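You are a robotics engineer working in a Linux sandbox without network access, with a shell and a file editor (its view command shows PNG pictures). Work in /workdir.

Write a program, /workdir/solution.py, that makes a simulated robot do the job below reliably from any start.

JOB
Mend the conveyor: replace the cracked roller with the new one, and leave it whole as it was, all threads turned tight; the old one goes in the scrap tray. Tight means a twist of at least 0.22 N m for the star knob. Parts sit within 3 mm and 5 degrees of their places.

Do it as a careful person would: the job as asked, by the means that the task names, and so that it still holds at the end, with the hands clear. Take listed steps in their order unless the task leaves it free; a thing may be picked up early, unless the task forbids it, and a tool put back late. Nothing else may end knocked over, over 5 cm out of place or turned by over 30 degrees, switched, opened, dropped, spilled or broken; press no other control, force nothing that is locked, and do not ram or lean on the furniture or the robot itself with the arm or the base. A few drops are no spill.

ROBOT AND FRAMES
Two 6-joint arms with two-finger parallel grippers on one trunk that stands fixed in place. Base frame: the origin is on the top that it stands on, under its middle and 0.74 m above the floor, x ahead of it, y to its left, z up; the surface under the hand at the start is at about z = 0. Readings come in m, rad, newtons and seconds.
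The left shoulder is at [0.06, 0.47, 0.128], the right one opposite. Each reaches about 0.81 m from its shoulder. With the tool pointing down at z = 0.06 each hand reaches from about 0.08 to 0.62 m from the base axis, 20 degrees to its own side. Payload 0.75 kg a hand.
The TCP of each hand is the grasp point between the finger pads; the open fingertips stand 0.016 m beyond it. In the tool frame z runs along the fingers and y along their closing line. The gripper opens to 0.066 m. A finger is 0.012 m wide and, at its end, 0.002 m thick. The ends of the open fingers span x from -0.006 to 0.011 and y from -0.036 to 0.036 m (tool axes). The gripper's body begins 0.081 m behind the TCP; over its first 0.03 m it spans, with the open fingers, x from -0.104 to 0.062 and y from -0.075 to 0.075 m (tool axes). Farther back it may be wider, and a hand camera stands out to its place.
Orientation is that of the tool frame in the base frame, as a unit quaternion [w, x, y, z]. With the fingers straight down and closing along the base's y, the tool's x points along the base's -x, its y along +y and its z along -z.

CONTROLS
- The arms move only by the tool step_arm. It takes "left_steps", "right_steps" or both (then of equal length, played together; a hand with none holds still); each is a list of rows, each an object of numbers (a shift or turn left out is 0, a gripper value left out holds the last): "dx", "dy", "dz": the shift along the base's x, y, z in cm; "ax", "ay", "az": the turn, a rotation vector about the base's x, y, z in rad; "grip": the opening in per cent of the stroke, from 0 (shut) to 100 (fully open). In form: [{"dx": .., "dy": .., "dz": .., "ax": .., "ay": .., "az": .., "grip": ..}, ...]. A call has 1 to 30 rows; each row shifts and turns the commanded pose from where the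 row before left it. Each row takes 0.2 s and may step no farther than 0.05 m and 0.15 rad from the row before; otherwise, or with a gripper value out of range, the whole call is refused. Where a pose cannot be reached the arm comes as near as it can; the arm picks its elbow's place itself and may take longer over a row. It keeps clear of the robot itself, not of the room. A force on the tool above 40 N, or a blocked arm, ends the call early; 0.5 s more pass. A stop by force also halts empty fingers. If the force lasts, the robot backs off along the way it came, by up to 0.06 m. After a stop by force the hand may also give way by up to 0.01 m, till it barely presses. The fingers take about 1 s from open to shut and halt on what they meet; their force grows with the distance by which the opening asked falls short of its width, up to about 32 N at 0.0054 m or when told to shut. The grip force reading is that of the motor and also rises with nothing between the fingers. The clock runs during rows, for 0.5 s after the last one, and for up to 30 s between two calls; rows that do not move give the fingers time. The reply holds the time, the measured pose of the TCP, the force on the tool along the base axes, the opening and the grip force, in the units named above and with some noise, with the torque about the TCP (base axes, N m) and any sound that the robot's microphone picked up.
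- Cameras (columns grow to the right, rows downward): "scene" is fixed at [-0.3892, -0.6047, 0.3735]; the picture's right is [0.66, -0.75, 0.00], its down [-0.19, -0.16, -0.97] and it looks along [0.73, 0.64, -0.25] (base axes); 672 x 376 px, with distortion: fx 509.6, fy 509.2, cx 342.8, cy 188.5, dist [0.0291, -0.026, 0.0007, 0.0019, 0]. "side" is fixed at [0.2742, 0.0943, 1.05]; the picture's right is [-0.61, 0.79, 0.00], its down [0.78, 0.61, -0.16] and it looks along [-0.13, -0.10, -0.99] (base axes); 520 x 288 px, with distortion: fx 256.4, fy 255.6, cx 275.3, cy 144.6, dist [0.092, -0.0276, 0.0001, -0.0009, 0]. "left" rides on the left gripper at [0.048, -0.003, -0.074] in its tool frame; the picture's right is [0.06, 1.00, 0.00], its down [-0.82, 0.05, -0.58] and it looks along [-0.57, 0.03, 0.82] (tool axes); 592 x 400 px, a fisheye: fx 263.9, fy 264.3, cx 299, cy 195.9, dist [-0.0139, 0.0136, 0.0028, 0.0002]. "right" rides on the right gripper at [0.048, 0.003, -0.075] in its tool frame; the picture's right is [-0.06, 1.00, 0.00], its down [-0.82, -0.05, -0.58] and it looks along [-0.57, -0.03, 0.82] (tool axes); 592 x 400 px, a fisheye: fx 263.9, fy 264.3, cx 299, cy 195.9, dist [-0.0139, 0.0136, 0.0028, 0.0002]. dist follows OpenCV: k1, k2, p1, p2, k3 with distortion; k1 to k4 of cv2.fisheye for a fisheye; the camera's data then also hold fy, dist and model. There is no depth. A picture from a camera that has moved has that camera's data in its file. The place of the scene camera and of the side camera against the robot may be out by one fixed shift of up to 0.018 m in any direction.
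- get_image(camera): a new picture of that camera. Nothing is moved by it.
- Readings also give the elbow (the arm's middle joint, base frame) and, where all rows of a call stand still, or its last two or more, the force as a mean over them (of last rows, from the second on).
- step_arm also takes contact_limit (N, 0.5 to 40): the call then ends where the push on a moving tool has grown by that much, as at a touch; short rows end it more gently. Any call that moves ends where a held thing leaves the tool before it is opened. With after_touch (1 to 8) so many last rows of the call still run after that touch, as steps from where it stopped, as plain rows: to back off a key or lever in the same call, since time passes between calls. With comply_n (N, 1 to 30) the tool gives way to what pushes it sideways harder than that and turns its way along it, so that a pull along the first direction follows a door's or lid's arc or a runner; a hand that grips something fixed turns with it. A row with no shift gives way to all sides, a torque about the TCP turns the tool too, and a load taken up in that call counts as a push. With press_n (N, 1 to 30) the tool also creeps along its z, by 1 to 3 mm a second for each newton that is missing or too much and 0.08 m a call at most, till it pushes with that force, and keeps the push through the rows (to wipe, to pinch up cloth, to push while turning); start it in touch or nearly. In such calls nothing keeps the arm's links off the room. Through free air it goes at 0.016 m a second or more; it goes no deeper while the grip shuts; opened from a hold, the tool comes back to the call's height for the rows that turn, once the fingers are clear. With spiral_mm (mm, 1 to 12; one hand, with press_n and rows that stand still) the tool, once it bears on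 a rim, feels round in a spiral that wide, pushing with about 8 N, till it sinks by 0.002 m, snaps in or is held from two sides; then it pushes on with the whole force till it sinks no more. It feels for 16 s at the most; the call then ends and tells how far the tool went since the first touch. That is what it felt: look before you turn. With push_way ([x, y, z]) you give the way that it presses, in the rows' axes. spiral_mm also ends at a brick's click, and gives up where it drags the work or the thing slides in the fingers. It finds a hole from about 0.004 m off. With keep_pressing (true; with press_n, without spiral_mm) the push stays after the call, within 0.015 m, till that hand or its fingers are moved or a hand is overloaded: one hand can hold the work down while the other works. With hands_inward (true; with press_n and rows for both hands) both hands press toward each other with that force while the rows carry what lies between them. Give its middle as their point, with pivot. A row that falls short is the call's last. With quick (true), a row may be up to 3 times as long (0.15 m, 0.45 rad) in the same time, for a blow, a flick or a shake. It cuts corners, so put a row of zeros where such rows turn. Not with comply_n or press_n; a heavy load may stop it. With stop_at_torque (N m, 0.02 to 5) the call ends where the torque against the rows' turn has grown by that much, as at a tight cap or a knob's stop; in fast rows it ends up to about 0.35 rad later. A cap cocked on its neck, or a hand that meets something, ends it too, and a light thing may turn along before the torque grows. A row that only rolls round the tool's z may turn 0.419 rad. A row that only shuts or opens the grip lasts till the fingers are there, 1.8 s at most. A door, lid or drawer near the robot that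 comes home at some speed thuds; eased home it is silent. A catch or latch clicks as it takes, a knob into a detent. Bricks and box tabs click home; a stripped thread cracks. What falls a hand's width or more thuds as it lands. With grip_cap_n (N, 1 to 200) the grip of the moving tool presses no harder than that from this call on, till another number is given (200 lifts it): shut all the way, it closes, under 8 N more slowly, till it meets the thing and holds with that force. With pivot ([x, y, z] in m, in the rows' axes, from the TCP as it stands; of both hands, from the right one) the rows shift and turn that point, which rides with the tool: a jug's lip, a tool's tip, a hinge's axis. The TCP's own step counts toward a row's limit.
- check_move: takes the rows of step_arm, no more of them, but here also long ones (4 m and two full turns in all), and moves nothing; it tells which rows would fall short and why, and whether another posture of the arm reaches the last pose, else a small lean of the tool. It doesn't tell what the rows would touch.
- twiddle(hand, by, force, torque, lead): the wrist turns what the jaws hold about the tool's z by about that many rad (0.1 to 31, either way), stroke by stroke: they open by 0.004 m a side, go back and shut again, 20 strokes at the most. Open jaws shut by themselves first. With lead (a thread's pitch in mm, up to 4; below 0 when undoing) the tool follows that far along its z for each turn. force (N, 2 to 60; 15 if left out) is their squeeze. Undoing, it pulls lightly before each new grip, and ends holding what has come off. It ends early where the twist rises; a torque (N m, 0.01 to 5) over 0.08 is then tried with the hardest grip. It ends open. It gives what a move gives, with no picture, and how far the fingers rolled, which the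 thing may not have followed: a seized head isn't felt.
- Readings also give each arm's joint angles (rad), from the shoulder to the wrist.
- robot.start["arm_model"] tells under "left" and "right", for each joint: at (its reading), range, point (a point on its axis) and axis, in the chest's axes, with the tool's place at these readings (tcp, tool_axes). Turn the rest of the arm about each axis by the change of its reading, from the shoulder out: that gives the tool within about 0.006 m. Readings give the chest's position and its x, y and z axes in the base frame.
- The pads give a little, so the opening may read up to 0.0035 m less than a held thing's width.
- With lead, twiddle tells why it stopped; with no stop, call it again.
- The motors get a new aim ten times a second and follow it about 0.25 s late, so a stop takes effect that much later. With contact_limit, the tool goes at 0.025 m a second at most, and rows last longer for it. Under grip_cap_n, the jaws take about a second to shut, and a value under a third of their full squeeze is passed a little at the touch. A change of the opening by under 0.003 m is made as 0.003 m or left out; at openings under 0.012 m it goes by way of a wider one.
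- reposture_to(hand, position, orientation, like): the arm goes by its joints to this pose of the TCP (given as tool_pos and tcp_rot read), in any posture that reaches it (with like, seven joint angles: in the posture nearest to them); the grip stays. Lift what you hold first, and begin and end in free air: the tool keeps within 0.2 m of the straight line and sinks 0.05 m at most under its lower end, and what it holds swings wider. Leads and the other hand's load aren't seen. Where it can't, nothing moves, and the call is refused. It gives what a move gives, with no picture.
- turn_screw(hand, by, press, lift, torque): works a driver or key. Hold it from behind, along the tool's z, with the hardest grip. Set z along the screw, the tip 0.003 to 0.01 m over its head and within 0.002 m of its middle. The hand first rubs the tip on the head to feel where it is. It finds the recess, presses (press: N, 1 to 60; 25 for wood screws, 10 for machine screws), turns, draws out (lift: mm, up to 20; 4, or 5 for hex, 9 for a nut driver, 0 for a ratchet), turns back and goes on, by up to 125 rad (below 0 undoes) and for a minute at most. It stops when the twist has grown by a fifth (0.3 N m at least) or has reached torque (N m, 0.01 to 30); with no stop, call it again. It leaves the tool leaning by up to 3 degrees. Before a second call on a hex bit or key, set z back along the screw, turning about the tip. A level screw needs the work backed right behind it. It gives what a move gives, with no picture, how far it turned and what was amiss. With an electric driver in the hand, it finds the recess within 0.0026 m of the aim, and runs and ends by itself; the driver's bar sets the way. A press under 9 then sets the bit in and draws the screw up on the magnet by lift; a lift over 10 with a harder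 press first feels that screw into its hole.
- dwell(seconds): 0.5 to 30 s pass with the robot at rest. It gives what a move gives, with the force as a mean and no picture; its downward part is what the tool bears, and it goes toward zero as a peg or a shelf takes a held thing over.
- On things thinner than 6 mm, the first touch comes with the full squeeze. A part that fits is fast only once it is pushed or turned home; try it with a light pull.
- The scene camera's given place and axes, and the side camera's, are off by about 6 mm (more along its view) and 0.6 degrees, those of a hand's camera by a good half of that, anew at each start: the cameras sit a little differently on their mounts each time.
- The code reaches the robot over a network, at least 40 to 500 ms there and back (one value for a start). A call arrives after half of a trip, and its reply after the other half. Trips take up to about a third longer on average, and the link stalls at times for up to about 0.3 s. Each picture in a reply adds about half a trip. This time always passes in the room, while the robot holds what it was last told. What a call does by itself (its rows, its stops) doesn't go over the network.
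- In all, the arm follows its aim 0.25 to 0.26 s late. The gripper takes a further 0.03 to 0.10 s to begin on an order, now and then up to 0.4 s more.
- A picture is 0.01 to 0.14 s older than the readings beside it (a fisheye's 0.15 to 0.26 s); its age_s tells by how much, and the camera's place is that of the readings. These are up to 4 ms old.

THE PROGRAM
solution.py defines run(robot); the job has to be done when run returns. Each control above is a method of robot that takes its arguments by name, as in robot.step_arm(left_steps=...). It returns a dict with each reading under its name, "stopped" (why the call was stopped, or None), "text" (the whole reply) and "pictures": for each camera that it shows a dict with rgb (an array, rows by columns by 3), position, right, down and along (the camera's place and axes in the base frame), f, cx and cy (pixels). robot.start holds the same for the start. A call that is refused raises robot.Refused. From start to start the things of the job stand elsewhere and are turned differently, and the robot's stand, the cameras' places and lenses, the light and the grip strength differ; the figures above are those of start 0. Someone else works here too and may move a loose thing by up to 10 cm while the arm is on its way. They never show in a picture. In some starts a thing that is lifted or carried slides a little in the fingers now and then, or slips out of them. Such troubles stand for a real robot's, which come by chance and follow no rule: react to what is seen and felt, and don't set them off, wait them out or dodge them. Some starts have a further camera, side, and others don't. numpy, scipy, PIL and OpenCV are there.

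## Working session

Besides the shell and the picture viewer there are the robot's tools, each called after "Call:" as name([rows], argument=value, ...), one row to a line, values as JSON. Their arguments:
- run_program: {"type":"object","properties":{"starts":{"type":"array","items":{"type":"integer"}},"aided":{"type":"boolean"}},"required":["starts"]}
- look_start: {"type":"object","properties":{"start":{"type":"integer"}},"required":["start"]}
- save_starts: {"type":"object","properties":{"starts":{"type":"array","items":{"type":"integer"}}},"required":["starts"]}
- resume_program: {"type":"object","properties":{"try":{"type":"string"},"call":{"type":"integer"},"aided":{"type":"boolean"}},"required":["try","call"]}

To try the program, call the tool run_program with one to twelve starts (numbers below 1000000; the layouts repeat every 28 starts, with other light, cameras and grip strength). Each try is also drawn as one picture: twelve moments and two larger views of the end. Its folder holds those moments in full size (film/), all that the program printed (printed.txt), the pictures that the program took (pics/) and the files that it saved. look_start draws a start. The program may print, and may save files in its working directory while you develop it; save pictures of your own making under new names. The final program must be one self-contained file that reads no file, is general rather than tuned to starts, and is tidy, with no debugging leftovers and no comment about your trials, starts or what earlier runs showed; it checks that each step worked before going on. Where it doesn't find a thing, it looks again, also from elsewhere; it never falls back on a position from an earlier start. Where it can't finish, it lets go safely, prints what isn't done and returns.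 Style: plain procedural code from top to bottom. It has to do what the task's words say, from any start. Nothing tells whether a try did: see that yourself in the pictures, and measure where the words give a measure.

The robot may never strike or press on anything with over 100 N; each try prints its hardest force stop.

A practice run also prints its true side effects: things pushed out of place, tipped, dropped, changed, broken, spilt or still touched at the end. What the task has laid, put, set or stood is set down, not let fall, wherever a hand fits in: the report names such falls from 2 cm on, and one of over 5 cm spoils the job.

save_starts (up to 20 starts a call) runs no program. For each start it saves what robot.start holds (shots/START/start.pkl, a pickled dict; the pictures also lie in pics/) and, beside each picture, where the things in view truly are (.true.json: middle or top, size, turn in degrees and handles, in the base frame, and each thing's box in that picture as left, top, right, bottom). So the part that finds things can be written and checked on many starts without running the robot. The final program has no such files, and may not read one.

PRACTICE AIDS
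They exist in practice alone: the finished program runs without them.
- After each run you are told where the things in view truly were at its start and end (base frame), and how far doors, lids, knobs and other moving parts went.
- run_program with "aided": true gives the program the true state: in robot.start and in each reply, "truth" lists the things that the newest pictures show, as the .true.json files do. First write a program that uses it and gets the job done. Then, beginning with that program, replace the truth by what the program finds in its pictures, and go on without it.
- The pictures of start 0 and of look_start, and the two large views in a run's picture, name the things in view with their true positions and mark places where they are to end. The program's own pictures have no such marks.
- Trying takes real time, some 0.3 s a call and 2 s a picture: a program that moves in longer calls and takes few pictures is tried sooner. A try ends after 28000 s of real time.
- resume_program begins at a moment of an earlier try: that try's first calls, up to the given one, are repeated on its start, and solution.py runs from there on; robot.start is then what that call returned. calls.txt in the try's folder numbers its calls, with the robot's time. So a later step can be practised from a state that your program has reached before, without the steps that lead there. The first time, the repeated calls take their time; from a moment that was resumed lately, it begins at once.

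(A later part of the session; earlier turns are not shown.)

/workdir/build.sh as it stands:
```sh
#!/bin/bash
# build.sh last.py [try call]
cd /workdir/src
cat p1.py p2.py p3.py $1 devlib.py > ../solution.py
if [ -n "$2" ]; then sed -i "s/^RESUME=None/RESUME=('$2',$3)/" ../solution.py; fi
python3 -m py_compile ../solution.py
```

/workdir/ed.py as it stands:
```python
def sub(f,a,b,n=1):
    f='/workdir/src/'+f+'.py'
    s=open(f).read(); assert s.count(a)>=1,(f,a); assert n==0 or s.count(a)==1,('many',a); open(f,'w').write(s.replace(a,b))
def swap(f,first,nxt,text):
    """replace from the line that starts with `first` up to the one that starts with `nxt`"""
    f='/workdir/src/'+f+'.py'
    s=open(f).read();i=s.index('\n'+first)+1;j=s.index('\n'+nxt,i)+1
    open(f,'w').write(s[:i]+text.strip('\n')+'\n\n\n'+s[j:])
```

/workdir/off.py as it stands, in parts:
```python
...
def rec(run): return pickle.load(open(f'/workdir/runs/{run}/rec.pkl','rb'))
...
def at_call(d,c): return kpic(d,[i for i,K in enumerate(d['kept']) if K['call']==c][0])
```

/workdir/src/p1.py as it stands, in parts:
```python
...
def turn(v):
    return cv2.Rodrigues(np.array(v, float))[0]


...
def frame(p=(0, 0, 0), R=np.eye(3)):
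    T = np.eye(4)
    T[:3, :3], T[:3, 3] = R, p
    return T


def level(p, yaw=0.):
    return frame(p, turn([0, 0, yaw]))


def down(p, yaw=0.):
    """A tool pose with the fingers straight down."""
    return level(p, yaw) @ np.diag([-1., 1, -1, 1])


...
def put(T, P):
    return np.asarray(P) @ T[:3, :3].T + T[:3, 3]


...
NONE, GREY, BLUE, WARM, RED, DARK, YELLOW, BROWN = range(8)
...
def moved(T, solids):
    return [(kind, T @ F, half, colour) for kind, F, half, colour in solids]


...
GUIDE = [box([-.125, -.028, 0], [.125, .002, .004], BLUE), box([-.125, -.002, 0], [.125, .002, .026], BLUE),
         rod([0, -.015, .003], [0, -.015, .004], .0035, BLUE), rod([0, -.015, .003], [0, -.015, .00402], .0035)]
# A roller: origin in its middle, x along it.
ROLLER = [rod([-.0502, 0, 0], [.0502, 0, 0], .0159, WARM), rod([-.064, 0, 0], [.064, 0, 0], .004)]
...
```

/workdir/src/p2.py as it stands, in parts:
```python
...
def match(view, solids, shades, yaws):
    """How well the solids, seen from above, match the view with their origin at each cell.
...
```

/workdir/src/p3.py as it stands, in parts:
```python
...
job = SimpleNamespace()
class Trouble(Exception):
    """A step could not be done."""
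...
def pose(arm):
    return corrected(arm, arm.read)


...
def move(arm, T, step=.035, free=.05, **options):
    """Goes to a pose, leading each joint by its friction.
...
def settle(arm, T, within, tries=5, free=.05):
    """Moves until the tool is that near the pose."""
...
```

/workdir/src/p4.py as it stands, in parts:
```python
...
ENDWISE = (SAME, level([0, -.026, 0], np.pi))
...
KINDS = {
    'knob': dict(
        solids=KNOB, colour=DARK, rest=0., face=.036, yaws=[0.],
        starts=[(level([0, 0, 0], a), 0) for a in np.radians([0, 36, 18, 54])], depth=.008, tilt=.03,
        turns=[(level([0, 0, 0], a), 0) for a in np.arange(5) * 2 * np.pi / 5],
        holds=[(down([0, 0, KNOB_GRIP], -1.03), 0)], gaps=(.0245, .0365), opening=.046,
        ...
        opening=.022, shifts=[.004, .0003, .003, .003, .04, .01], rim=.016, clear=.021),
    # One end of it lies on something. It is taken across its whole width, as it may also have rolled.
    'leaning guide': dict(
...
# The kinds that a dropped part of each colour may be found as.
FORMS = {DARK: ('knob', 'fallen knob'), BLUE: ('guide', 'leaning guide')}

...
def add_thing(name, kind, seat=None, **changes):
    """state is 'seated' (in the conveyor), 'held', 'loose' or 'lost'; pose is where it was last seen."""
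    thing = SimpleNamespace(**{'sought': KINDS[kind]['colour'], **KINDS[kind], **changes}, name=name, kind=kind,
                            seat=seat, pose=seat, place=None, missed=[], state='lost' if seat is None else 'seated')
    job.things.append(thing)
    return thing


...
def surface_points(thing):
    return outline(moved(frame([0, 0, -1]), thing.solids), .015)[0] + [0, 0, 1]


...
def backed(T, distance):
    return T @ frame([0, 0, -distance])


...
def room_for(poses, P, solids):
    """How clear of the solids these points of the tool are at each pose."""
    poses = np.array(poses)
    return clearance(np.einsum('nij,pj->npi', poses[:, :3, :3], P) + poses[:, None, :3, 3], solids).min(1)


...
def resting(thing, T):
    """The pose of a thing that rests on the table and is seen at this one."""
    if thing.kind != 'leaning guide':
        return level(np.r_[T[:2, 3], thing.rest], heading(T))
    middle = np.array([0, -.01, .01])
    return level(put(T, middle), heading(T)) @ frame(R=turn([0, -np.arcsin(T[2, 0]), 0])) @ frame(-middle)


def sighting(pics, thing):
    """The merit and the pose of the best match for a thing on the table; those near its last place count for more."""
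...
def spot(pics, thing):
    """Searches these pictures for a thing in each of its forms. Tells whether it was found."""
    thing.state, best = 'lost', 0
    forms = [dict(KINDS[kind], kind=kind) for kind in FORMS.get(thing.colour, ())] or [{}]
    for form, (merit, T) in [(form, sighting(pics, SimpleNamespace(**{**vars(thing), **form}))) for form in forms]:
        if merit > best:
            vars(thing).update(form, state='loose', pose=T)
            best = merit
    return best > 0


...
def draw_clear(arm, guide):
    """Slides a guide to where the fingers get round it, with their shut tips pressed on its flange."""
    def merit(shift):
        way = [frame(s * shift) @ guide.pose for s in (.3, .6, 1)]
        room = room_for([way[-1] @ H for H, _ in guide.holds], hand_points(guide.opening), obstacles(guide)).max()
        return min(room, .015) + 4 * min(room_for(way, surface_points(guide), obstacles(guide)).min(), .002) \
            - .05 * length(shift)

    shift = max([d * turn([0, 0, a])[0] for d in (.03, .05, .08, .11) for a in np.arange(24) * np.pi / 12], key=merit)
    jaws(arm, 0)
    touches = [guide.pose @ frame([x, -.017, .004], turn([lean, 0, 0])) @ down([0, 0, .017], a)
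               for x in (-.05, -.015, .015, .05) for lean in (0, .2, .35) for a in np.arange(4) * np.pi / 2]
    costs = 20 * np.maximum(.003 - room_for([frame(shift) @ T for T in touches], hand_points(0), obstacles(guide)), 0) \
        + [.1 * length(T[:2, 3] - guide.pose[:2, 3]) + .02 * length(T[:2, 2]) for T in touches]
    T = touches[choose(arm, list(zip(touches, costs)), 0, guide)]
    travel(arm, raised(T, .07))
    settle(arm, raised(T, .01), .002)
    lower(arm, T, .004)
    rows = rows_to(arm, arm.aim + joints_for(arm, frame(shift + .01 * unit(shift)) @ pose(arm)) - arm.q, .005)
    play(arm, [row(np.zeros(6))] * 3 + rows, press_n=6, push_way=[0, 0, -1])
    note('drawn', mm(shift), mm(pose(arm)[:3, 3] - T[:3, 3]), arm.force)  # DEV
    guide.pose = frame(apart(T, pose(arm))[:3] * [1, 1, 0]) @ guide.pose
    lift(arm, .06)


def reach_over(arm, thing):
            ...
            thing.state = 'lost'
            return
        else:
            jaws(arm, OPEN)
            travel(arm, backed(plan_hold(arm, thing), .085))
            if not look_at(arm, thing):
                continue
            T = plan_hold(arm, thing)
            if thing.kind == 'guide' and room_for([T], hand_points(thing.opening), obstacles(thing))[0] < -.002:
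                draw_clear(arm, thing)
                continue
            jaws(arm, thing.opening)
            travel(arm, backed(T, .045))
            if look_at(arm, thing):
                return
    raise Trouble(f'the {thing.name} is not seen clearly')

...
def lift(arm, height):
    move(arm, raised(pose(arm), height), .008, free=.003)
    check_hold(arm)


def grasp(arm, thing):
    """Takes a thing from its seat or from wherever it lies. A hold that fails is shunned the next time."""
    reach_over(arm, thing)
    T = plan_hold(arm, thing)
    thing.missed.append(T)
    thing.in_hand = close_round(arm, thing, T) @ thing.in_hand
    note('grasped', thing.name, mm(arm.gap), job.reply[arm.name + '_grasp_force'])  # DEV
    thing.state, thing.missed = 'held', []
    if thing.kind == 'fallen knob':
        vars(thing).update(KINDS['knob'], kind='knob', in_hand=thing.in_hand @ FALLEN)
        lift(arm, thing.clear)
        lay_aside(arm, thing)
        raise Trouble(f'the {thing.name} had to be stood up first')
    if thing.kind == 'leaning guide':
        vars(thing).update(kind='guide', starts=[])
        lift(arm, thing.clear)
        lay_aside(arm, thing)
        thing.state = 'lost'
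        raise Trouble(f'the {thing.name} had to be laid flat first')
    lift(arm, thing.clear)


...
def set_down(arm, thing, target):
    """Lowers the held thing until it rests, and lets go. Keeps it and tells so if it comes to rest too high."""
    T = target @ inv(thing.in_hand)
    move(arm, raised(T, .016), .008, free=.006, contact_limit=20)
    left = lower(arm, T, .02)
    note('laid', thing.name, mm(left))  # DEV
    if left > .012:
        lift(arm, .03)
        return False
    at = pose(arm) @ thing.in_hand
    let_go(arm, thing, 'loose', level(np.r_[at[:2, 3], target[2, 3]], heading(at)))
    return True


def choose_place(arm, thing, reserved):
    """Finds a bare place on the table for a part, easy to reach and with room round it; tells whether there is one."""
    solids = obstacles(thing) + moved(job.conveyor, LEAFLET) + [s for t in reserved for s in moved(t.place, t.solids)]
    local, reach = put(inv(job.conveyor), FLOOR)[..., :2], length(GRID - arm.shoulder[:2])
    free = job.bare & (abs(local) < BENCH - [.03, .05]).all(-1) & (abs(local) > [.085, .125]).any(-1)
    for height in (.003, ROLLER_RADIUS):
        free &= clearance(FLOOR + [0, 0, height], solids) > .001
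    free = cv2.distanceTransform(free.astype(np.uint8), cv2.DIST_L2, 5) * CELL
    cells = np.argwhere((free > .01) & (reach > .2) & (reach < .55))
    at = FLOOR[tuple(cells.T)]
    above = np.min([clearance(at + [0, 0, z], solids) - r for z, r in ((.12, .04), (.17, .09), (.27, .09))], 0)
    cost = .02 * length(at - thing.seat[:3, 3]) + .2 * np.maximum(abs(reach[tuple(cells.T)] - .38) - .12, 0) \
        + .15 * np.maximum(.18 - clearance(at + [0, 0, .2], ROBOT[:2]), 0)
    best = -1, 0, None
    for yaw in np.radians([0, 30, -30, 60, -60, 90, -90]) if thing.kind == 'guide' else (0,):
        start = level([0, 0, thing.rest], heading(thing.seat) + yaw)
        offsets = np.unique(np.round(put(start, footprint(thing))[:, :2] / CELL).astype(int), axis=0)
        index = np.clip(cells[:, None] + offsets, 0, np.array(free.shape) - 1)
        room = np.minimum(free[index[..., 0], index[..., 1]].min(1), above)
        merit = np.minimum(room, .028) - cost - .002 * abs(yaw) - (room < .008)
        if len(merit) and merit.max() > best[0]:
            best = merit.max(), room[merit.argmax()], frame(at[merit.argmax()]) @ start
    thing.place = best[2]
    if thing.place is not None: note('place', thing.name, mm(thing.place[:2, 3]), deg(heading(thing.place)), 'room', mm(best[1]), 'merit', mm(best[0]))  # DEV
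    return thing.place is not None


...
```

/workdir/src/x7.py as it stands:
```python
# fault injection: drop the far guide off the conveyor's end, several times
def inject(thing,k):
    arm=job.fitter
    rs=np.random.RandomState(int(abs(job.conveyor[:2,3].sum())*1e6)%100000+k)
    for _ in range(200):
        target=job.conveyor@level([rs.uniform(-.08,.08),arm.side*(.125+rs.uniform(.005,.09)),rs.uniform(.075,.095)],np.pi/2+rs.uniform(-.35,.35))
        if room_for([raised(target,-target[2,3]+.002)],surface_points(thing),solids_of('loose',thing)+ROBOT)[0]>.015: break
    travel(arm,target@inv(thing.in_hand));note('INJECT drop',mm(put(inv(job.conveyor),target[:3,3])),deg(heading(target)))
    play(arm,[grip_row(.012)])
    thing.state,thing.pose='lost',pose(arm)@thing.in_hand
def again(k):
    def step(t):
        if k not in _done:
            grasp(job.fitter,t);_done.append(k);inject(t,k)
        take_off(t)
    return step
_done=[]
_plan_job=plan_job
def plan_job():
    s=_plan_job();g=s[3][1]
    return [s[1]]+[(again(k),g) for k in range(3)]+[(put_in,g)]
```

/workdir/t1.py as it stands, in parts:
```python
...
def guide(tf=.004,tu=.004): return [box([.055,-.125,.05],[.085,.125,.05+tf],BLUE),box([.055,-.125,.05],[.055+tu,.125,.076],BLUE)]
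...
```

```bash
cd /workdir && for s in 144 146 152 157; do echo == $s; awk '$1>36' runs/033_start$s/o.txt | grep -E "INJECT|TROUBLE|spot .* (0\.[5-9][0-9]*|1.0) \[|grasped|laid|=====" | cut -c1-140 | head -26; done
```

```text
== 144
69 150.8 laid far knob -0.4
71 154.1 ===== step far guide
80 169.4 grasped far guide 3.2 33.1
84 176.2 INJECT drop [71.5, -154.3, 93.2] 92.6
89 183.4 spot far guide guide 0.79 0.99 [298.3, -189.0, -2.6] 71.3
89 183.4 spot far guide leaning guide 0.67 0.86 [292.7, -181.6, 19.0] 72.0
89 183.4 ===== step far guide
100 199.7 grasped far guide 3.2 33.0
105 208.3 INJECT drop [77.5, -190.7, 94.0] 108.3
110 216.1 spot far guide guide 0.78 0.69 [235.4, -238.7, 8.2] 102.7
110 216.1 spot far guide leaning guide 0.72 0.76 [231.3, -229.7, 42.0] 103.6
122 240.9 grasped far guide 3.6 32.6
131 253.2 laid far guide 11.8
133 257.1 TROUBLE the far guide had to be laid flat first
133 257.1 ===== step far guide
138 264.7 spot far guide guide 0.84 0.87 [216.7, -325.7, 4.8] 91.3
138 264.7 spot far guide leaning guide 0.72 0.78 [216.7, -329.0, 6.5] 91.3
138 264.7 ===== step far guide
149 290.5 TROUBLE the far guide is not in the fingers
149 290.5 ===== step far guide
164 317.0 TROUBLE the far guide is not in the fingers
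164 317.0 ===== step far guide
179 347.6 TROUBLE the far guide is not in the fingers
179 347.6 ===== step far guide
194 374.3 TROUBLE the far guide is not in the fingers
194 374.3 ===== step far guide
== 146
79 168.0 laid far knob 0.3
81 171.2 ===== step far guide
91 186.7 grasped far guide 3.1 32.9
96 194.6 INJECT drop [-59.4, 142.1, 81.5] 99.1
101 201.5 spot far guide guide 0.71 0.54 [113.1, 207.9, 1.5] 109.7
101 201.5 spot far guide guide 0.62 0.6 [124.3, 173.7, 6.1] 109.8
101 201.5 spot far guide leaning guide 0.66 0.88 [106.7, 195.1, 48.4] 104.1
109 221.8 grasped far guide 27.7 32.4
120 236.2 laid far guide 2.2
122 239.7 TROUBLE the far guide had to be laid flat first
122 239.7 ===== step far guide
127 247.3 spot far guide guide 0.87 1.0 [-26.8, 193.9, -1.0] 91.1
127 247.3 spot far guide leaning guide 0.74 0.9 [-27.2, 193.9, 0.9] 91.1
127 247.3 ===== step far guide
138 263.5 grasped far guide 3.1 33.0
143 271.3 INJECT drop [-76.7, 151.3, 90.5] 112.2
148 277.7 spot far guide guide 0.85 0.71 [137.9, 201.8, 3.4] 130.1
148 277.7 spot far guide leaning guide 0.76 0.87 [128.2, 198.2, 32.8] 124.8
157 296.4 grasped far guide 29.6 33.3
169 312.5 laid far guide 1.2
171 316.1 TROUBLE the far guide had to be laid flat first
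171 316.1 ===== step far guide
176 323.7 spot far guide guide 0.86 1.0 [-29.2, 194.5, -2.2] 91.5
176 323.7 spot far guide leaning guide 0.74 0.9 [-29.5, 194.4, -0.4] 91.5
176 323.7 ===== step far guide
187 340.3 grasped far guide 3.1 33.3
== 152
73 169.2 laid far knob -1.7
75 172.7 ===== step far guide
82 187.4 grasped far guide 3.2 33.1
87 196.9 INJECT drop [-79.0, -156.0, 76.2] 83.5
92 204.8 spot far guide guide 0.73 0.68 [220.8, -293.8, 14.5] 88.4
92 204.8 spot far guide leaning guide 0.75 0.72 [217.3, -294.5, 52.6] 89.9
101 228.3 TROUBLE the far guide is not in the fingers
101 228.3 ===== step far guide
107 238.7 spot far guide guide 0.93 0.81 [210.1, -314.4, 19.4] 93.3
107 238.7 spot far guide leaning guide 0.83 0.71 [209.7, -314.7, 21.9] 93.2
107 238.7 ===== step far guide
118 266.8 TROUBLE the far guide is not in the fingers
118 266.8 ===== step far guide
143 318.4 TROUBLE the far guide is not in the fingers
143 318.4 ===== step far guide
158 344.0 spot far guide guide 0.64 0.74 [212.3, -305.8, 0.3] 92.4
158 344.0 spot far guide leaning guide 0.5 0.62 [210.6, -256.0, 35.4] 92.0
176 386.4 spot far guide guide 0.73 0.8 [211.9, -307.7, -9.2] 93.0
176 386.4 spot far guide leaning guide 0.61 0.68 [237.6, -305.8, -2.8] -87.2
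179 401.0 spot far guide guide 0.62 0.8 [213.4, -308.6, -15.2] 93.0
179 401.0 spot far guide leaning guide 0.49 0.8 [212.7, -305.6, -9.9] 93.0
179 401.0 TROUBLE the far guide is not seen clearly
179 401.0 ===== step far guide
184 417.4 spot far guide guide 0.62 0.8 [213.2, -309.3, -15.9] 93.0
184 417.4 spot far guide leaning guide 0.49 0.8 [212.5, -306.0, -10.6] 93.0
186 429.6 spot far guide guide 0.61 0.8 [213.3, -308.6, -15.4] 93.0
== 157
73 155.8 laid far knob -0.6
75 159.1 ===== step far guide
88 179.8 grasped far guide 3.2 32.8
93 189.1 INJECT drop [-78.5, 176.3, 86.6] 108.9
99 196.9 spot far guide guide 0.58 0.52 [188.7, 237.7, 4.5] 129.8
99 196.9 spot far guide leaning guide 0.8 0.77 [202.7, 214.5, 52.1] 127.1
108 228.7 grasped far guide 3.9 33.2
118 242.6 laid far guide 23.2
128 264.8 laid far guide 21.5
138 286.4 laid far guide 24.1
148 305.3 laid far guide 23.9
149 307.6 TROUBLE no bare place is found for the far guide
149 307.6 ===== step far guide
159 334.5 laid far guide 24.1
169 358.4 laid far guide 25.7
179 383.2 laid far guide 26.2
189 408.9 laid far guide 23.9
204 429.7 spot far guide guide 0.96 0.84 [140.7, 289.4, 26.8] 90.0
204 429.7 spot far guide leaning guide 0.9 0.76 [140.6, 294.9, 27.1] 90.1
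204 429.7 ===== step far guide
215 460.1 TROUBLE the far guide is not in the fingers
215 460.1 ===== step far guide
230 482.2 TROUBLE the far guide is not in the fingers
230 482.2 ===== step far guide
246 505.5 TROUBLE the far guide is not in the fingers
246 505.5 ===== step far guide
```

```bash
cd /workdir && sed -n 283,312p src/p4.py; cat t24.py t28.py off.py; ls runs/033_start144 runs/033_start144/film
```

```text
    """The pose of a thing that rests on the table and is seen at this one."""
    if thing.kind != 'leaning guide':
        return level(np.r_[T[:2, 3], thing.rest], heading(T))
    middle = np.array([0, -.01, .01])
    return level(put(T, middle), heading(T)) @ frame(R=turn([0, -np.arcsin(T[2, 0]), 0])) @ frame(-middle)


def sighting(pics, thing):
    """The merit and the pose of the best match for a thing on the table; those near its last place count for more."""
    cost = np.where((abs(put(inv(job.conveyor), FLOOR)[..., :2]) < BENCH + .02).all(-1), 0., 9.)
    cost[clearance(FLOOR + [0, 0, .01], moved(job.conveyor, FRAME)) < .005] = 9
    if thing.pose is not None:
        cost += np.minimum(length(GRID - thing.pose[:2, 3]), .25)
    guesses = []
    for pic in pics:
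        view = table_view(pic, thing.face, in_the_way(pic))[0]
        scores, yaws = match(view, thing.solids, {thing.colour: thing.sought}, thing.yaws)
        for _ in range(4):
            cell = np.unravel_index((scores - cost).argmax(), scores.shape)
            if scores[cell] > .2:
                guesses.append((scores[cell] - cost[cell], pic, level(np.r_[GRID[cell], thing.rest], yaws[cell])))
            scores[length(GRID - GRID[cell]) < .04] = 0
    for score, pic, T in sorted(guesses, key=lambda guess: -guess[0])[:8]:
        T, quality = measure(pic, thing, T, .008, .012)
        note('spot', thing.name, thing.kind, round(score, 2), round(quality, 2), mm(T[:3, 3]), deg(heading(T)))  # DEV
        if quality > SEEN:
            return quality + score / 2, resting(thing, T)
    return 0, None


exec(open('off.py').read())
import sys
ims=[]
for a in sys.argv[1:]:
    run,c=a.split(':');d=rec(run)
    im=at_call(d,int(c))['rgb'].copy();cv2.putText(im,a,(5,390),0,.6,(255,255,0));ims.append(im)
while len(ims)%3: ims.append(ims[0]*0)
Image.fromarray(np.vstack([np.hstack(ims[i:i+3]) for i in range(0,len(ims),3)])).save('v/m.png')
exec(open('off.py').read())
import sys,time
def lying(roll,pitch,flip):
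    T=frame(R=turn([0,pitch,0])@turn([0,0,flip])@turn([roll,0,0]))@frame([0,.01,-.01])
    P=put(T,[[x,y,z] for x in (-.125,.125) for y,z in ((.002,0),(-.028,0),(.002,.026))])
    return raised(T,-P[:,2].min())
ims=[]
for run,c in (('032_start144',174),('032_start144',247),('032_start144',250),('031_start5',135),('031_start5',138)):
    d=rec(run);pic=at_call(d,c)
    res=[];t=time.time()
    for h in (.008,.05):
        view=table_view(pic,h)[0]
        scores,yaws=match(view,GUIDE,{BLUE:BLUE},np.radians(range(0,180,5)))
        near=np.array([.25,-.21] if '144' in run else [.05,-.15])
        scores[length(GRID-near)>.1]=0
        cell=np.unravel_index(scores.argmax(),scores.shape);G=level(np.r_[GRID[cell],0],yaws[cell])@frame([0,-.013,0])
        print(run,c,h,round(scores[cell],2),mm(G[:2,3]),deg(yaws[cell]))
        for roll,pitch in [(r,p) for r in (-.35,0,.35) for p in (-.3,.3)]+[(0,0),(-1.57,0),(-2.43,0)]:
            for flip in (0,np.pi):
                S=lying(roll,pitch,flip)
                T,n,sh=fit_in_room(pic,G@S,GUIDE,[],[.02,.02,.01,.15,.15,.1],pivot=put(inv(pic['frame'])@G@S,[0,-.01,.01]),reaches=(30,15,7,3,2))
                P=put(T,[[x,y,z] for x in (-.125,.125) for y,z in ((.002,0),(-.028,0),(.002,.026))])
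                y=unit(np.cross([0,0,1],T[:3,0]));up=np.cross(T[:3,0],y)
                res.append((round(sh,2),n,h,roll,pitch,round(flip),mm(put(T,[0,-.013,.013])),deg([np.arctan2(-T[:3,2]@y,T[:3,2]@up),-np.arcsin(T[2,0]),heading(T)]),mm(P[:,2].min()),draw(pic)))
    res.sort(key=lambda r:-r[0]*min(r[1],60))
    print(round(time.time()-t,1))
    for r in res[:5]: print('   ',*r[:-1])
    ims.append(res[0][-1])
d=rec('032_start167');pic=at_call(d,199);K=pic['K']
T,n,sh=fit_in_room(pic,level([.4155,.1434,0],np.radians(79.6)),TRAY,moved(pic['frame']@inv(K['mount'])@frame([.002,0,.0075])@np.diag([-1,1,-1,1]),ROLLER),[.006,.006,.002,.03,.03,.1]);print(n,sh);ims.append(draw(pic))
Image.fromarray(np.vstack([np.hstack(ims[i:i+3]) for i in range(0,len(ims),3)])).save('v/m.png')
"""offline access to the pictures that a run kept"""
import pickle,dev,numpy as np
from PIL import Image
for _f in ('p1','p2','p3','p4'): exec(open(f'/workdir/src/{_f}.py').read())
def mm(v): return np.round(np.array(v)*1000,1).tolist()
def deg(v): return np.round(np.degrees(v),1).tolist()
def rec(run): return pickle.load(open(f'/workdir/runs/{run}/rec.pkl','rb'))
def kpic(d,k):
    K=d['kept'][k];r=d['calls'][K['call']-1][2]
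    pic=prepare(dict(r['pictures'][K['hand']],rgb=np.array(Image.open(K['file']).convert('RGB'))),K['mount'],K['gap'])
    pic['frame']=K['frame'];pic['read']=K['read'];pic['K']=K;pic['truth']=r.get('truth');return pic
def draw(pic,s=1):
    im=pic['rgb'].copy();m=pic['sight']==0;im[m]=im[m]//2+np.array([0,40,0],np.uint8)
    im=cv2.resize(im,None,fx=s,fy=s,interpolation=cv2.INTER_CUBIC)
    D=pic.get('debug')
    if D:
        for a,g in zip(D['uv'],D['met']): cv2.circle(im,tuple(np.round((a+.5)*s-.5).astype(int)),1,(0,255,0) if g else (255,0,0),-1)
    return im
def at_call(d,c): return kpic(d,[i for i,K in enumerate(d['kept']) if K['call']==c][0])
runs/033_start144:
calls.txt
film
film.png
o.txt
pics
printed.txt
rec.pkl
solution.py

runs/033_start144/film:
00_0s.png
01_47s.png
02_71s.png
03_90s.png
04_117s.png
05_147s.png
06_183s.png
07_229s.png
08_289s.png
09_339s.png
10_422s.png
11_499s.png
```

```bash
cd /workdir && awk '$1>=105 && $1<=138' runs/033_start144/o.txt | cut -c1-170; python3 - <<'E'
exec(open('off.py').read())
for r in ('033_start144','033_start157','033_start152'):
    print(r,[K['call'] for K in rec(r)['kept']][:30])
E
```

```text
105 208.3 INJECT drop [77.5, -190.7, 94.0] 108.3
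107 211.2 choose 4 of 9 cost 0.008 room 107.7 stretch 408.7 lean [0.0, 0.0]
108 212.1 travel right cost 0.0 [[252.3, -202.0, 121.4], [256.0, -212.9, 170.0]]
110 216.1 locate right 103 0.72 [-3.3, 5.5, 3.2] [1.7, -2.3, -1.0] at [80.2, -192.4, 173.9] roll 0.9
110 216.1 spot far guide guide 0.78 0.69 [235.4, -238.7, 8.2] 102.7
110 216.1 spot far guide leaning guide 0.72 0.76 [231.3, -229.7, 42.0] 103.6
111 224.9 choose 1 of 10 cost 0.005 room 25.7 stretch 304.2 lean [-3.5, 14.5]
112 225.9 travel right cost 0.0 [[259.7, -212.4, 176.2], [247.4, -248.0, 121.7]]
114 229.1 choose 1 of 10 cost 0.0 room 25.7 stretch 304.2 lean [-3.5, 14.5]
117 233.7   settle [0.6, -0.3, -0.0] [0.1, -0.0, -0.0] 2
121 239.2   settle [0.0, 0.1, 0.5] [0.1, -0.1, 0.1] 2
121 239.2   settle [0.0, 0.1, 0.5] [0.1, -0.1, 0.1] 0
122 240.9 grasped far guide 3.6 32.6
123 242.7 choose 0 of 1 cost 0.926 room -22.0 stretch 269.6 lean [0.0, -0.1]
124 243.6 travel right cost 0.0 [[243.6, -232.5, 90.0], [268.0, -335.9, 90.0]]
128 248.1 held far guide 0 0 [0.0, 0.0, 0.0] [-0.0, -0.0, 0.0] is [0.2, -12.0, 11.5]
130 252.1   lower 11.7 [-0.1, 0.5, 12.3] [ 0.2 -0.3  2.4]
131 253.2   lower 7.7 [0.3, 0.6, 11.8] [-5.7 -1.7 25.4]
131 253.2 laid far guide 11.8
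133 257.1 TROUBLE the far guide had to be laid flat first
133 257.1 ===== step far guide
135 260.3 choose 4 of 9 cost 0.016 room 97.7 stretch 343.9 lean [0.0, 0.0]
136 261.3 travel right cost 0.0 [[267.2, -333.0, 120.8], [256.3, -335.4, 170.0]]
138 264.7 spot far guide guide 0.84 0.87 [216.7, -325.7, 4.8] 91.3
138 264.7 spot far guide leaning guide 0.72 0.78 [216.7, -329.0, 6.5] 91.3
138 264.7 ===== step far guide
138 264.7 choose 0 of 2 cost 0.021 room 25.8 stretch 249.4 lean [0.0, 0.0]
033_start144 [5, 7, 9, 15, 17, 19, 22, 63, 75, 89, 92, 97, 110, 114, 128, 138, 141, 146, 156, 161, 171, 176, 186, 191, 201, 206, 216, 221, 231, 236]
033_start157 [5, 7, 9, 15, 17, 19, 25, 67, 80, 99, 103, 114, 125, 134, 144, 156, 165, 176, 185, 204, 207, 212, 222, 227, 237, 242, 253, 258, 268, 273]
033_start152 [5, 7, 9, 15, 17, 19, 22, 67, 79, 92, 96, 107, 110, 115, 125, 130, 135, 140, 150, 153, 158, 163, 168, 173, 176, 179, 184, 186, 188, 190]
```

```bash
cd /workdir && python3 t24.py 033_start144:110 033_start144:114 033_start144:128 033_start144:138 033_start157:103 033_start157:114 033_start152:92 033_start152:96 033_start152:107
```

```text
(no output)
```

View /workdir/v/m.png

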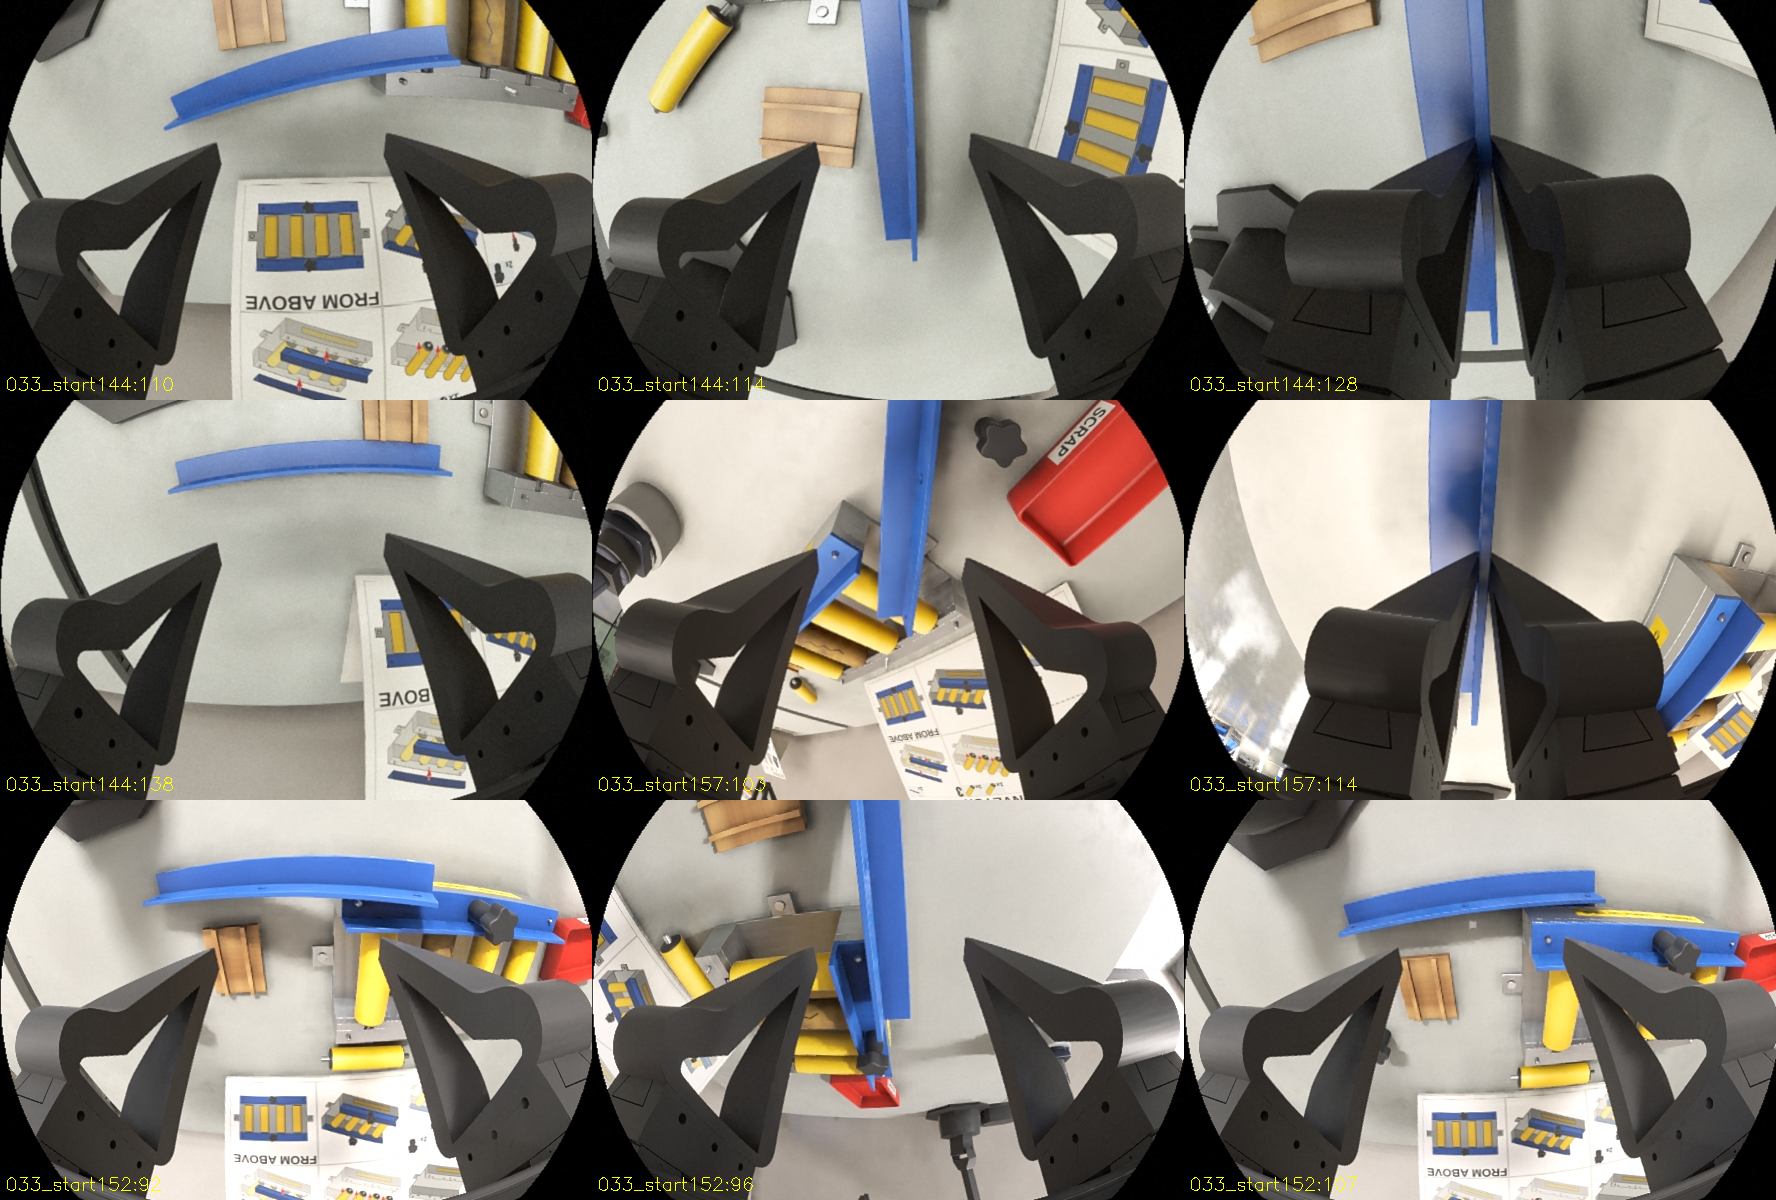

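```bash
cd /workdir && cp -r src old/src_033 && python3 - <<'E'
from ed import *
sub('p1',"""# A roller: origin in its middle""","""# A guide that lies on its upright, in a frame on the table under its standing flange.
TOPPLED = frame([0, .002, .002], -np.eye(3)[[0, 2, 1]])
# A roller: origin in its middle""")
sub('p4',"""    # One end of it lies on something.""","""    'fallen guide': dict(
        solids=moved(TOPPLED, GUIDE), holds=[(down([0, 0, .037], a), 0) for a in (0, np.pi)], opening=.03),
    # One end of it lies on something.""")
sub('p4',"BLUE: ('guide', 'leaning guide')}","BLUE: ('guide', 'fallen guide', 'leaning guide')}")
sub('p4',"""    forms = [dict(KINDS[kind], kind=kind) for kind in FORMS.get(thing.colour, ())] or [{}]
""","""    kinds = FORMS.get(thing.colour, ())
    forms = [{**KINDS[kinds[0]], **KINDS[kind], 'kind': kind} for kind in kinds] or [{}]
""")
E
cat > t31.py <<'E'
exec(open('off.py').read())
import sys,re,time
from multiprocessing import Pool
def note(*a): LOG.append(a)
LOG=[]
def conv(run):
    l=[x for x in open(f'runs/{run}/o.txt') if ' error ' in x][-1]
    m=re.findall(r'\[([^\]]*)\]',l)[-1]
    return level(np.array(eval(m))/1000,np.radians(float(l.split()[-1])))
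def cases(run):
    out=[]
    for l in open(f'runs/{run}/o.txt'):
        m=re.match(r'(\d+) \S+ spot (\w+) guide (guide )?([\d.]+) ([\d.]+) \[(.*)\] (\S+)',l)
        if m and float(m[5])>.55: out.append((run,int(m[1]),np.array(eval(m[6]))/1000,np.radians(float(m[7]))))
    return out
def one(c):
    run,call,p,yaw=c
    d=rec(run);pic=at_call(d,call)
    job.conveyor=conv(run);job.things=[];job.active=None
    g=add_thing('g','guide');g.pose=level([p[0],p[1],0],yaw)
    res=[]
    for kind in FORMS[BLUE]:
        LOG.clear()
        t=SimpleNamespace(**{**vars(g),**KINDS['guide'],**KINDS[kind],'kind':kind})
        merit,T=sighting([pic],t)
        res.append((round(float(merit),2),)+tuple(LOG[-1][3:5])+(LOG[-1][5][2],LOG[-1][6]) if LOG else (0,))
    return run,call,res
if __name__=='__main__':
    import glob
    cs=[]
    for pat in sys.argv[1:]:
        for r in sorted(glob.glob('runs/'+pat)): cs+=cases(r[5:])[:7]
    for run,call,res in Pool(8).imap(one,cs): print(run[:3]+run[9:],call,'ABL'[int(np.argmax([r[0] for r in res]))],*[' '.join(map(str,r))+' |' for r in res])
E
nproc; time python3 t31.py '033*' '032*' '031*' '028*' 2>&1 | tail -90
```

```text
2
033144 89 A 1.39 0.81 0.99 -4.3 71.3 | 1.28 0.86 0.85 25.7 71.3 | 1.2 0.67 0.86 21.1 72.0 |
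033144 110 L 1.09 0.78 0.69 16.9 102.7 | 1.11 0.78 0.73 12.5 102.7 | 1.16 0.81 0.75 45.3 103.6 |
033144 138 A 1.33 0.91 0.88 5.1 91.3 | 1.31 0.94 0.85 2.6 -88.7 | 1.18 0.78 0.79 5.5 91.3 |
033146 101 L 0.97 0.78 0.58 4.2 110.0 | 0.95 0.75 0.57 1.3 110.0 | 1.19 0.75 0.81 49.6 104.4 |
033146 127 A 1.42 0.84 1.0 -5.5 91.0 | 1.27 0.9 0.82 24.3 90.9 | 1.21 0.71 0.86 -0.7 91.0 |
033146 148 L 1.13 0.9 0.68 8.8 130.3 | 1.07 0.9 0.62 9.0 130.2 | 1.27 0.82 0.86 34.9 125.0 |
033146 176 A 1.41 0.84 0.99 -5.7 91.7 | 1.27 0.9 0.82 24.3 91.7 | 1.25 0.69 0.9 -3.5 91.8 |
033146 197 A 1.39 0.79 1.0 -0.3 81.3 | 1.25 0.85 0.82 27.5 81.2 | 1.24 0.68 0.9 -0.3 81.3 |
033146 218 A 1.26 0.76 0.88 -5.0 85.2 | 1.25 0.81 0.85 -0.7 -94.8 | 1.12 0.65 0.79 -3.9 85.1 |
033150 96 A 1.4 0.82 0.99 -1.7 93.0 | 1.25 0.89 0.81 23.8 92.7 | 1.2 0.71 0.85 0.8 93.1 |
033150 157 B 1.27 0.76 0.89 -33.3 95.5 | 1.42 0.84 1.0 0.5 95.4 | 1.11 0.65 0.79 12.1 95.3 |
033150 160 A 1.2 0.57 0.91 -21.2 95.3 | 1.2 0.64 0.88 2.4 95.3 | 1.09 0.44 0.87 -16.3 95.3 |
033150 168 A 1.22 0.5 0.97 -19.6 94.9 | 1.16 0.56 0.88 -0.6 94.9 | 1.04 0.36 0.86 -19.1 94.9 |
033150 178 A 1.21 0.5 0.97 -19.7 94.9 | 1.16 0.56 0.88 -0.9 94.9 | 1.04 0.36 0.86 -19.2 94.9 |
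033150 188 A 1.17 0.52 0.91 -18.2 94.9 | 1.17 0.59 0.88 0.9 95.0 | 1.0 0.38 0.81 -14.2 94.9 |
033150 240 A 1.44 0.89 1.0 1.8 94.7 | 1.28 0.94 0.81 30.7 94.7 | 1.28 0.76 0.9 3.1 94.8 |
033152 92 A 1.07 0.79 0.68 12.8 88.3 | 1.07 0.79 0.68 11.1 88.3 | 1.07 0.79 0.67 24.3 88.7 |
033152 107 B 1.27 0.93 0.81 17.6 93.4 | 1.29 0.88 0.85 -2.0 -86.6 | 1.13 0.84 0.71 17.8 93.3 |
033152 158 B 1.13 0.76 0.75 0.1 92.4 | 1.24 0.81 0.84 -0.7 -87.6 | 0.95 0.57 0.66 31.3 92.1 |
033152 176 B 1.23 0.86 0.8 -8.5 93.1 | 1.29 0.92 0.84 0.7 -86.9 | 1.14 0.71 0.78 -5.4 93.1 |
033152 179 B 1.11 0.62 0.8 -15.2 93.0 | 1.18 0.67 0.85 -6.7 -87.0 | 1.05 0.49 0.8 -9.9 93.0 |
033152 184 B 1.11 0.62 0.8 -15.9 93.0 | 1.18 0.67 0.85 -6.8 -87.0 | 1.04 0.49 0.8 -10.6 93.0 |
033152 186 B 1.1 0.61 0.8 -15.4 93.0 | 1.18 0.65 0.85 -6.7 -87.0 | 1.04 0.49 0.8 -10.0 93.0 |
033154 96 L 0.95 0.79 0.55 6.1 115.5 | 0.91 0.71 0.55 -0.4 115.5 | 1.17 0.8 0.77 47.9 113.3 |
033154 115 L 0.0 0.26 0.35 7.4 116.5 | 0.0 0.24 0.44 6.2 116.2 | 0.82 0.49 0.58 43.3 -70.7 |
033154 118 L 0.0 0.4 0.38 14.2 104.9 | 0.82 0.44 0.6 -3.0 104.9 | 1.01 0.63 0.69 11.9 107.8 |
033154 183 B 1.22 0.9 0.77 28.4 87.2 | 1.29 0.88 0.85 -0.4 -92.8 | 1.09 0.82 0.68 3.2 -92.9 |
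033154 207 A 1.19 0.86 0.76 -6.9 88.3 | 1.16 0.92 0.71 11.0 88.2 | 1.17 0.79 0.78 10.6 85.4 |
033154 210 L 0.85 0.59 0.56 12.8 87.1 | 0.92 0.63 0.6 32.8 84.3 | 1.11 0.71 0.76 -3.4 85.1 |
033154 239 A 1.16 0.76 0.78 -4.8 86.9 | 1.1 0.8 0.7 3.1 86.9 | 1.14 0.77 0.76 8.6 84.3 |
033157 204 A 1.33 0.97 0.84 26.8 90.0 | 1.32 0.97 0.84 1.0 -90.0 | 1.23 0.91 0.77 27.5 90.1 |
033163 88 A 1.28 0.65 0.95 14.1 88.8 | 1.12 0.64 0.8 32.3 89.2 | 1.18 0.55 0.9 33.2 88.4 |
033163 112 L 1.04 0.68 0.7 14.6 97.7 | 0.92 0.66 0.59 5.9 97.8 | 1.16 0.6 0.86 33.3 100.8 |
033163 141 A 1.46 0.92 1.0 -0.4 90.1 | 1.29 0.97 0.8 29.4 90.1 | 1.28 0.77 0.9 -0.4 90.1 |
033163 163 B 1.18 0.59 0.88 -3.0 84.7 | 1.21 0.62 0.9 23.6 84.6 | 1.12 0.49 0.88 19.0 85.8 |
033163 172 A 1.29 0.6 0.99 0.6 83.1 | 1.2 0.64 0.89 8.9 83.0 | 1.12 0.46 0.89 3.9 83.1 |
033167 94 A 1.27 0.84 0.84 -23.7 -93.3 | 1.23 0.83 0.82 -11.6 -93.2 | 1.18 0.78 0.79 14.4 -93.7 |
033167 122 A 0.86 0.4 0.67 14.0 85.9 | 0.84 0.49 0.6 24.1 85.9 | 0.84 0.41 0.64 34.4 -94.1 |
033167 127 L 1.06 0.87 0.63 35.8 -94.4 | 1.03 0.82 0.62 51.6 -94.4 | 1.08 0.82 0.67 20.1 -94.4 |
033167 141 A 1.22 0.94 0.75 15.6 -95.3 | 1.11 0.86 0.68 29.3 -95.3 | 1.1 0.89 0.65 15.2 -95.4 |
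033167 144 A 0.98 0.68 0.64 34.2 -94.9 | 0.89 0.62 0.58 49.8 -94.9 | 0.93 0.61 0.63 24.1 -94.9 |
033167 147 A 1.06 0.87 0.63 36.3 -95.2 | 1.02 0.83 0.61 34.0 84.8 | 1.04 0.79 0.64 24.9 -95.2 |
033167 167 B 0.9 0.51 0.65 36.4 -93.1 | 0.91 0.47 0.67 2.1 -93.1 | 0.85 0.47 0.61 31.9 -92.9 |
032144 174 B 1.03 0.63 0.71 16.8 88.5 | 1.08 0.61 0.78 -1.9 88.5 | 1.05 0.63 0.73 28.7 88.8 |
032144 270 L 0.94 0.63 0.63 16.6 85.5 | 0.0 0.31 0.37 -2.7 85.4 | 0.96 0.61 0.66 32.5 88.0 |
032144 290 L 0.93 0.58 0.63 19.8 85.1 | 0.82 0.46 0.59 2.1 85.2 | 0.94 0.59 0.64 32.2 87.8 |
032144 302 L 0.92 0.58 0.64 18.7 85.0 | 0.0 0.28 0.38 0.1 88.1 | 0.94 0.58 0.65 31.7 87.7 |
032144 316 L 0.92 0.59 0.62 19.2 85.2 | 0.0 0.3 0.37 0.3 88.1 | 0.94 0.59 0.64 32.4 87.8 |
032144 336 L 0.94 0.65 0.62 16.2 85.3 | 0.0 0.34 0.37 -2.8 85.2 | 0.97 0.63 0.66 32.8 87.9 |
032144 350 L 0.96 0.64 0.64 21.6 85.3 | 0.81 0.49 0.56 43.8 88.5 | 0.98 0.63 0.66 33.1 88.0 |
032146 363 A 1.41 0.87 0.97 -1.9 91.5 | 1.28 0.94 0.81 27.8 91.5 | 1.27 0.73 0.9 0.4 91.7 |
0310 99 A 1.41 0.92 0.95 -0.3 -90.2 | 1.21 0.93 0.74 16.9 -90.2 | 1.23 0.75 0.85 -0.2 -90.2 |
03112 89 A 1.41 0.94 0.93 0.6 -89.6 | 1.25 0.94 0.78 16.5 -89.6 | 1.27 0.87 0.83 0.7 -89.5 |
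03116 96 A 1.43 0.91 0.97 0.5 -91.5 | 1.3 0.91 0.84 17.8 -91.5 | 1.31 0.81 0.9 0.4 -91.4 |
03121 93 A 1.42 0.93 0.95 1.1 -89.7 | 1.2 0.92 0.74 18.3 -89.7 | 1.28 0.85 0.85 1.2 -89.7 |
0315 97 A 1.43 0.87 1.0 -1.7 -87.8 | 1.23 0.89 0.79 19.7 -87.8 | 1.29 0.79 0.9 -1.9 -87.8 |
0315 135 A 1.16 0.83 0.74 9.6 -94.7 | 1.16 0.88 0.72 7.3 -94.7 | 1.04 0.75 0.67 11.7 -94.6 |
0315 138 A 1.0 0.61 0.69 32.2 -95.4 | 0.87 0.57 0.59 47.9 -95.4 | 0.91 0.54 0.64 21.0 -95.4 |
0315 141 L 1.06 0.85 0.64 33.1 -95.0 | 1.05 0.8 0.66 49.2 -95.0 | 1.1 0.75 0.72 16.9 -95.0 |
0315 144 A 1.08 0.86 0.65 32.6 -95.7 | 1.02 0.78 0.63 47.6 -95.7 | 1.03 0.76 0.65 19.9 -95.6 |
0315 146 A 1.09 0.87 0.66 31.4 -95.2 | 1.03 0.79 0.63 46.6 -95.2 | 1.04 0.77 0.66 19.4 -95.2 |
0315 148 A 1.08 0.86 0.65 32.0 -95.6 | 1.04 0.79 0.64 47.2 -95.6 | 1.05 0.77 0.67 19.6 -95.5 |
028113 270 A 1.44 0.87 1.0 -1.9 90.7 | 1.28 0.95 0.8 28.1 90.7 | 1.27 0.73 0.9 -0.6 90.7 |
028121 293 A 1.47 0.94 1.0 -1.1 -84.6 | 1.3 0.89 0.85 13.2 -84.7 | 1.32 0.83 0.9 -1.0 -84.6 |
028122 323 A 1.42 0.87 0.98 -0.9 -92.7 | 1.22 0.86 0.79 19.9 -92.7 | 1.27 0.77 0.89 -0.4 -92.7 |
real	3m32.187s
user	6m52.159s
sys	0m2.962s
```

```bash
cd /workdir && python3 - <<'E'
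from ed import *
sub('p1',"""# A guide that lies on its upright, in a frame on the table under its standing flange.
TOPPLED = frame([0, .002, .002], -np.eye(3)[[0, 2, 1]])""","""# A guide that lies on its upright, in a frame on the table under the upright's edge.
TOPPLED = frame([0, -.026, .002], turn([-np.pi / 2, 0, 0]))""")
sub('p4',"holds=[(down([0, 0, .037], a), 0) for a in (0, np.pi)], opening=.03),","holds=[(down([0, -.024, .037], a), 0) for a in (0, np.pi)], opening=.03),")
sub('p4',"""            return quality + score / 2, resting(thing, T)""","""            afloat = abs(put(T, surface_points(thing))[:, 2].min())
            return quality + score / 2 - 6 * min(afloat, .04), resting(thing, T)""")
sub('p4',"if thing.kind == 'guide' and room_for([T]","if thing.colour == BLUE and room_for([T]")
sub('p4',"if thing.kind == 'guide' else (0,):","if thing.colour == BLUE else (0,):")
sub('p4',"    if left > .012:","    if left > (.035 if thing.kind == 'leaning guide' else .012):")
sub('p4',"""        vars(thing).update(kind='guide', starts=[])
""","""        thing.starts = []
""")
sub('p4',"""def grasp(arm, thing):""","""def tip_back(arm, guide, T):
    \"\"\"Pushes the standing flange of a fallen guide over with a fingertip.\"\"\"
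    settle(arm, backed(T, .027), .0015, 3)
    settle(arm, T, .0013, 3, free=.006)
    move(arm, frame(-.04 * guide.pose[:3, 1]) @ T, .005, free=.003, contact_limit=20)
    guide.state, guide.pose = 'lost', guide.pose @ frame([0, -.026, 0])
    lift(arm, .04)


def grasp(arm, thing):""")
sub('p4',"""    thing.missed.append(T)
""","""    if thing.kind == 'fallen guide':
        tip_back(arm, thing, T)
        raise Trouble(f'the {thing.name} had to be tipped back first')
    thing.missed.append(T)
""")
E
grep -n "leaning guide\|== 'guide'" src/p4.py
```

```text
42:    'leaning guide': dict(
59:FORMS = {DARK: ('knob', 'fallen knob'), BLUE: ('guide', 'fallen guide', 'leaning guide')}
286:    if thing.kind != 'leaning guide':
497:    if thing.kind == 'guide' and goal is not None:
541:        elif thing.kind == 'leaning guide':
610:    if thing.kind == 'leaning guide':
650:    if left > (.035 if thing.kind == 'leaning guide' else .012):
852:    if thing.state == 'seated' or thing.kind == 'leaning guide':
```

```bash
cd /workdir && python3 - <<'E'
from ed import *
sub('p4',"""    touches = [guide.pose @ frame([x, -.017, .004], turn([lean, 0, 0])) @ down([0, 0, .017], a)
""","""    flat = guide.pose @ ENDWISE[guide.kind == 'fallen guide']
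    touches = [flat @ frame([x, -.017, .004], turn([lean, 0, 0])) @ down([0, 0, .017], a)
""")
sub('p4',"shut tips pressed on its flange.","shut tips pressed on its flat leg.")
E
./build.sh "p4.py x7.py"
```

```text
(no output)
```

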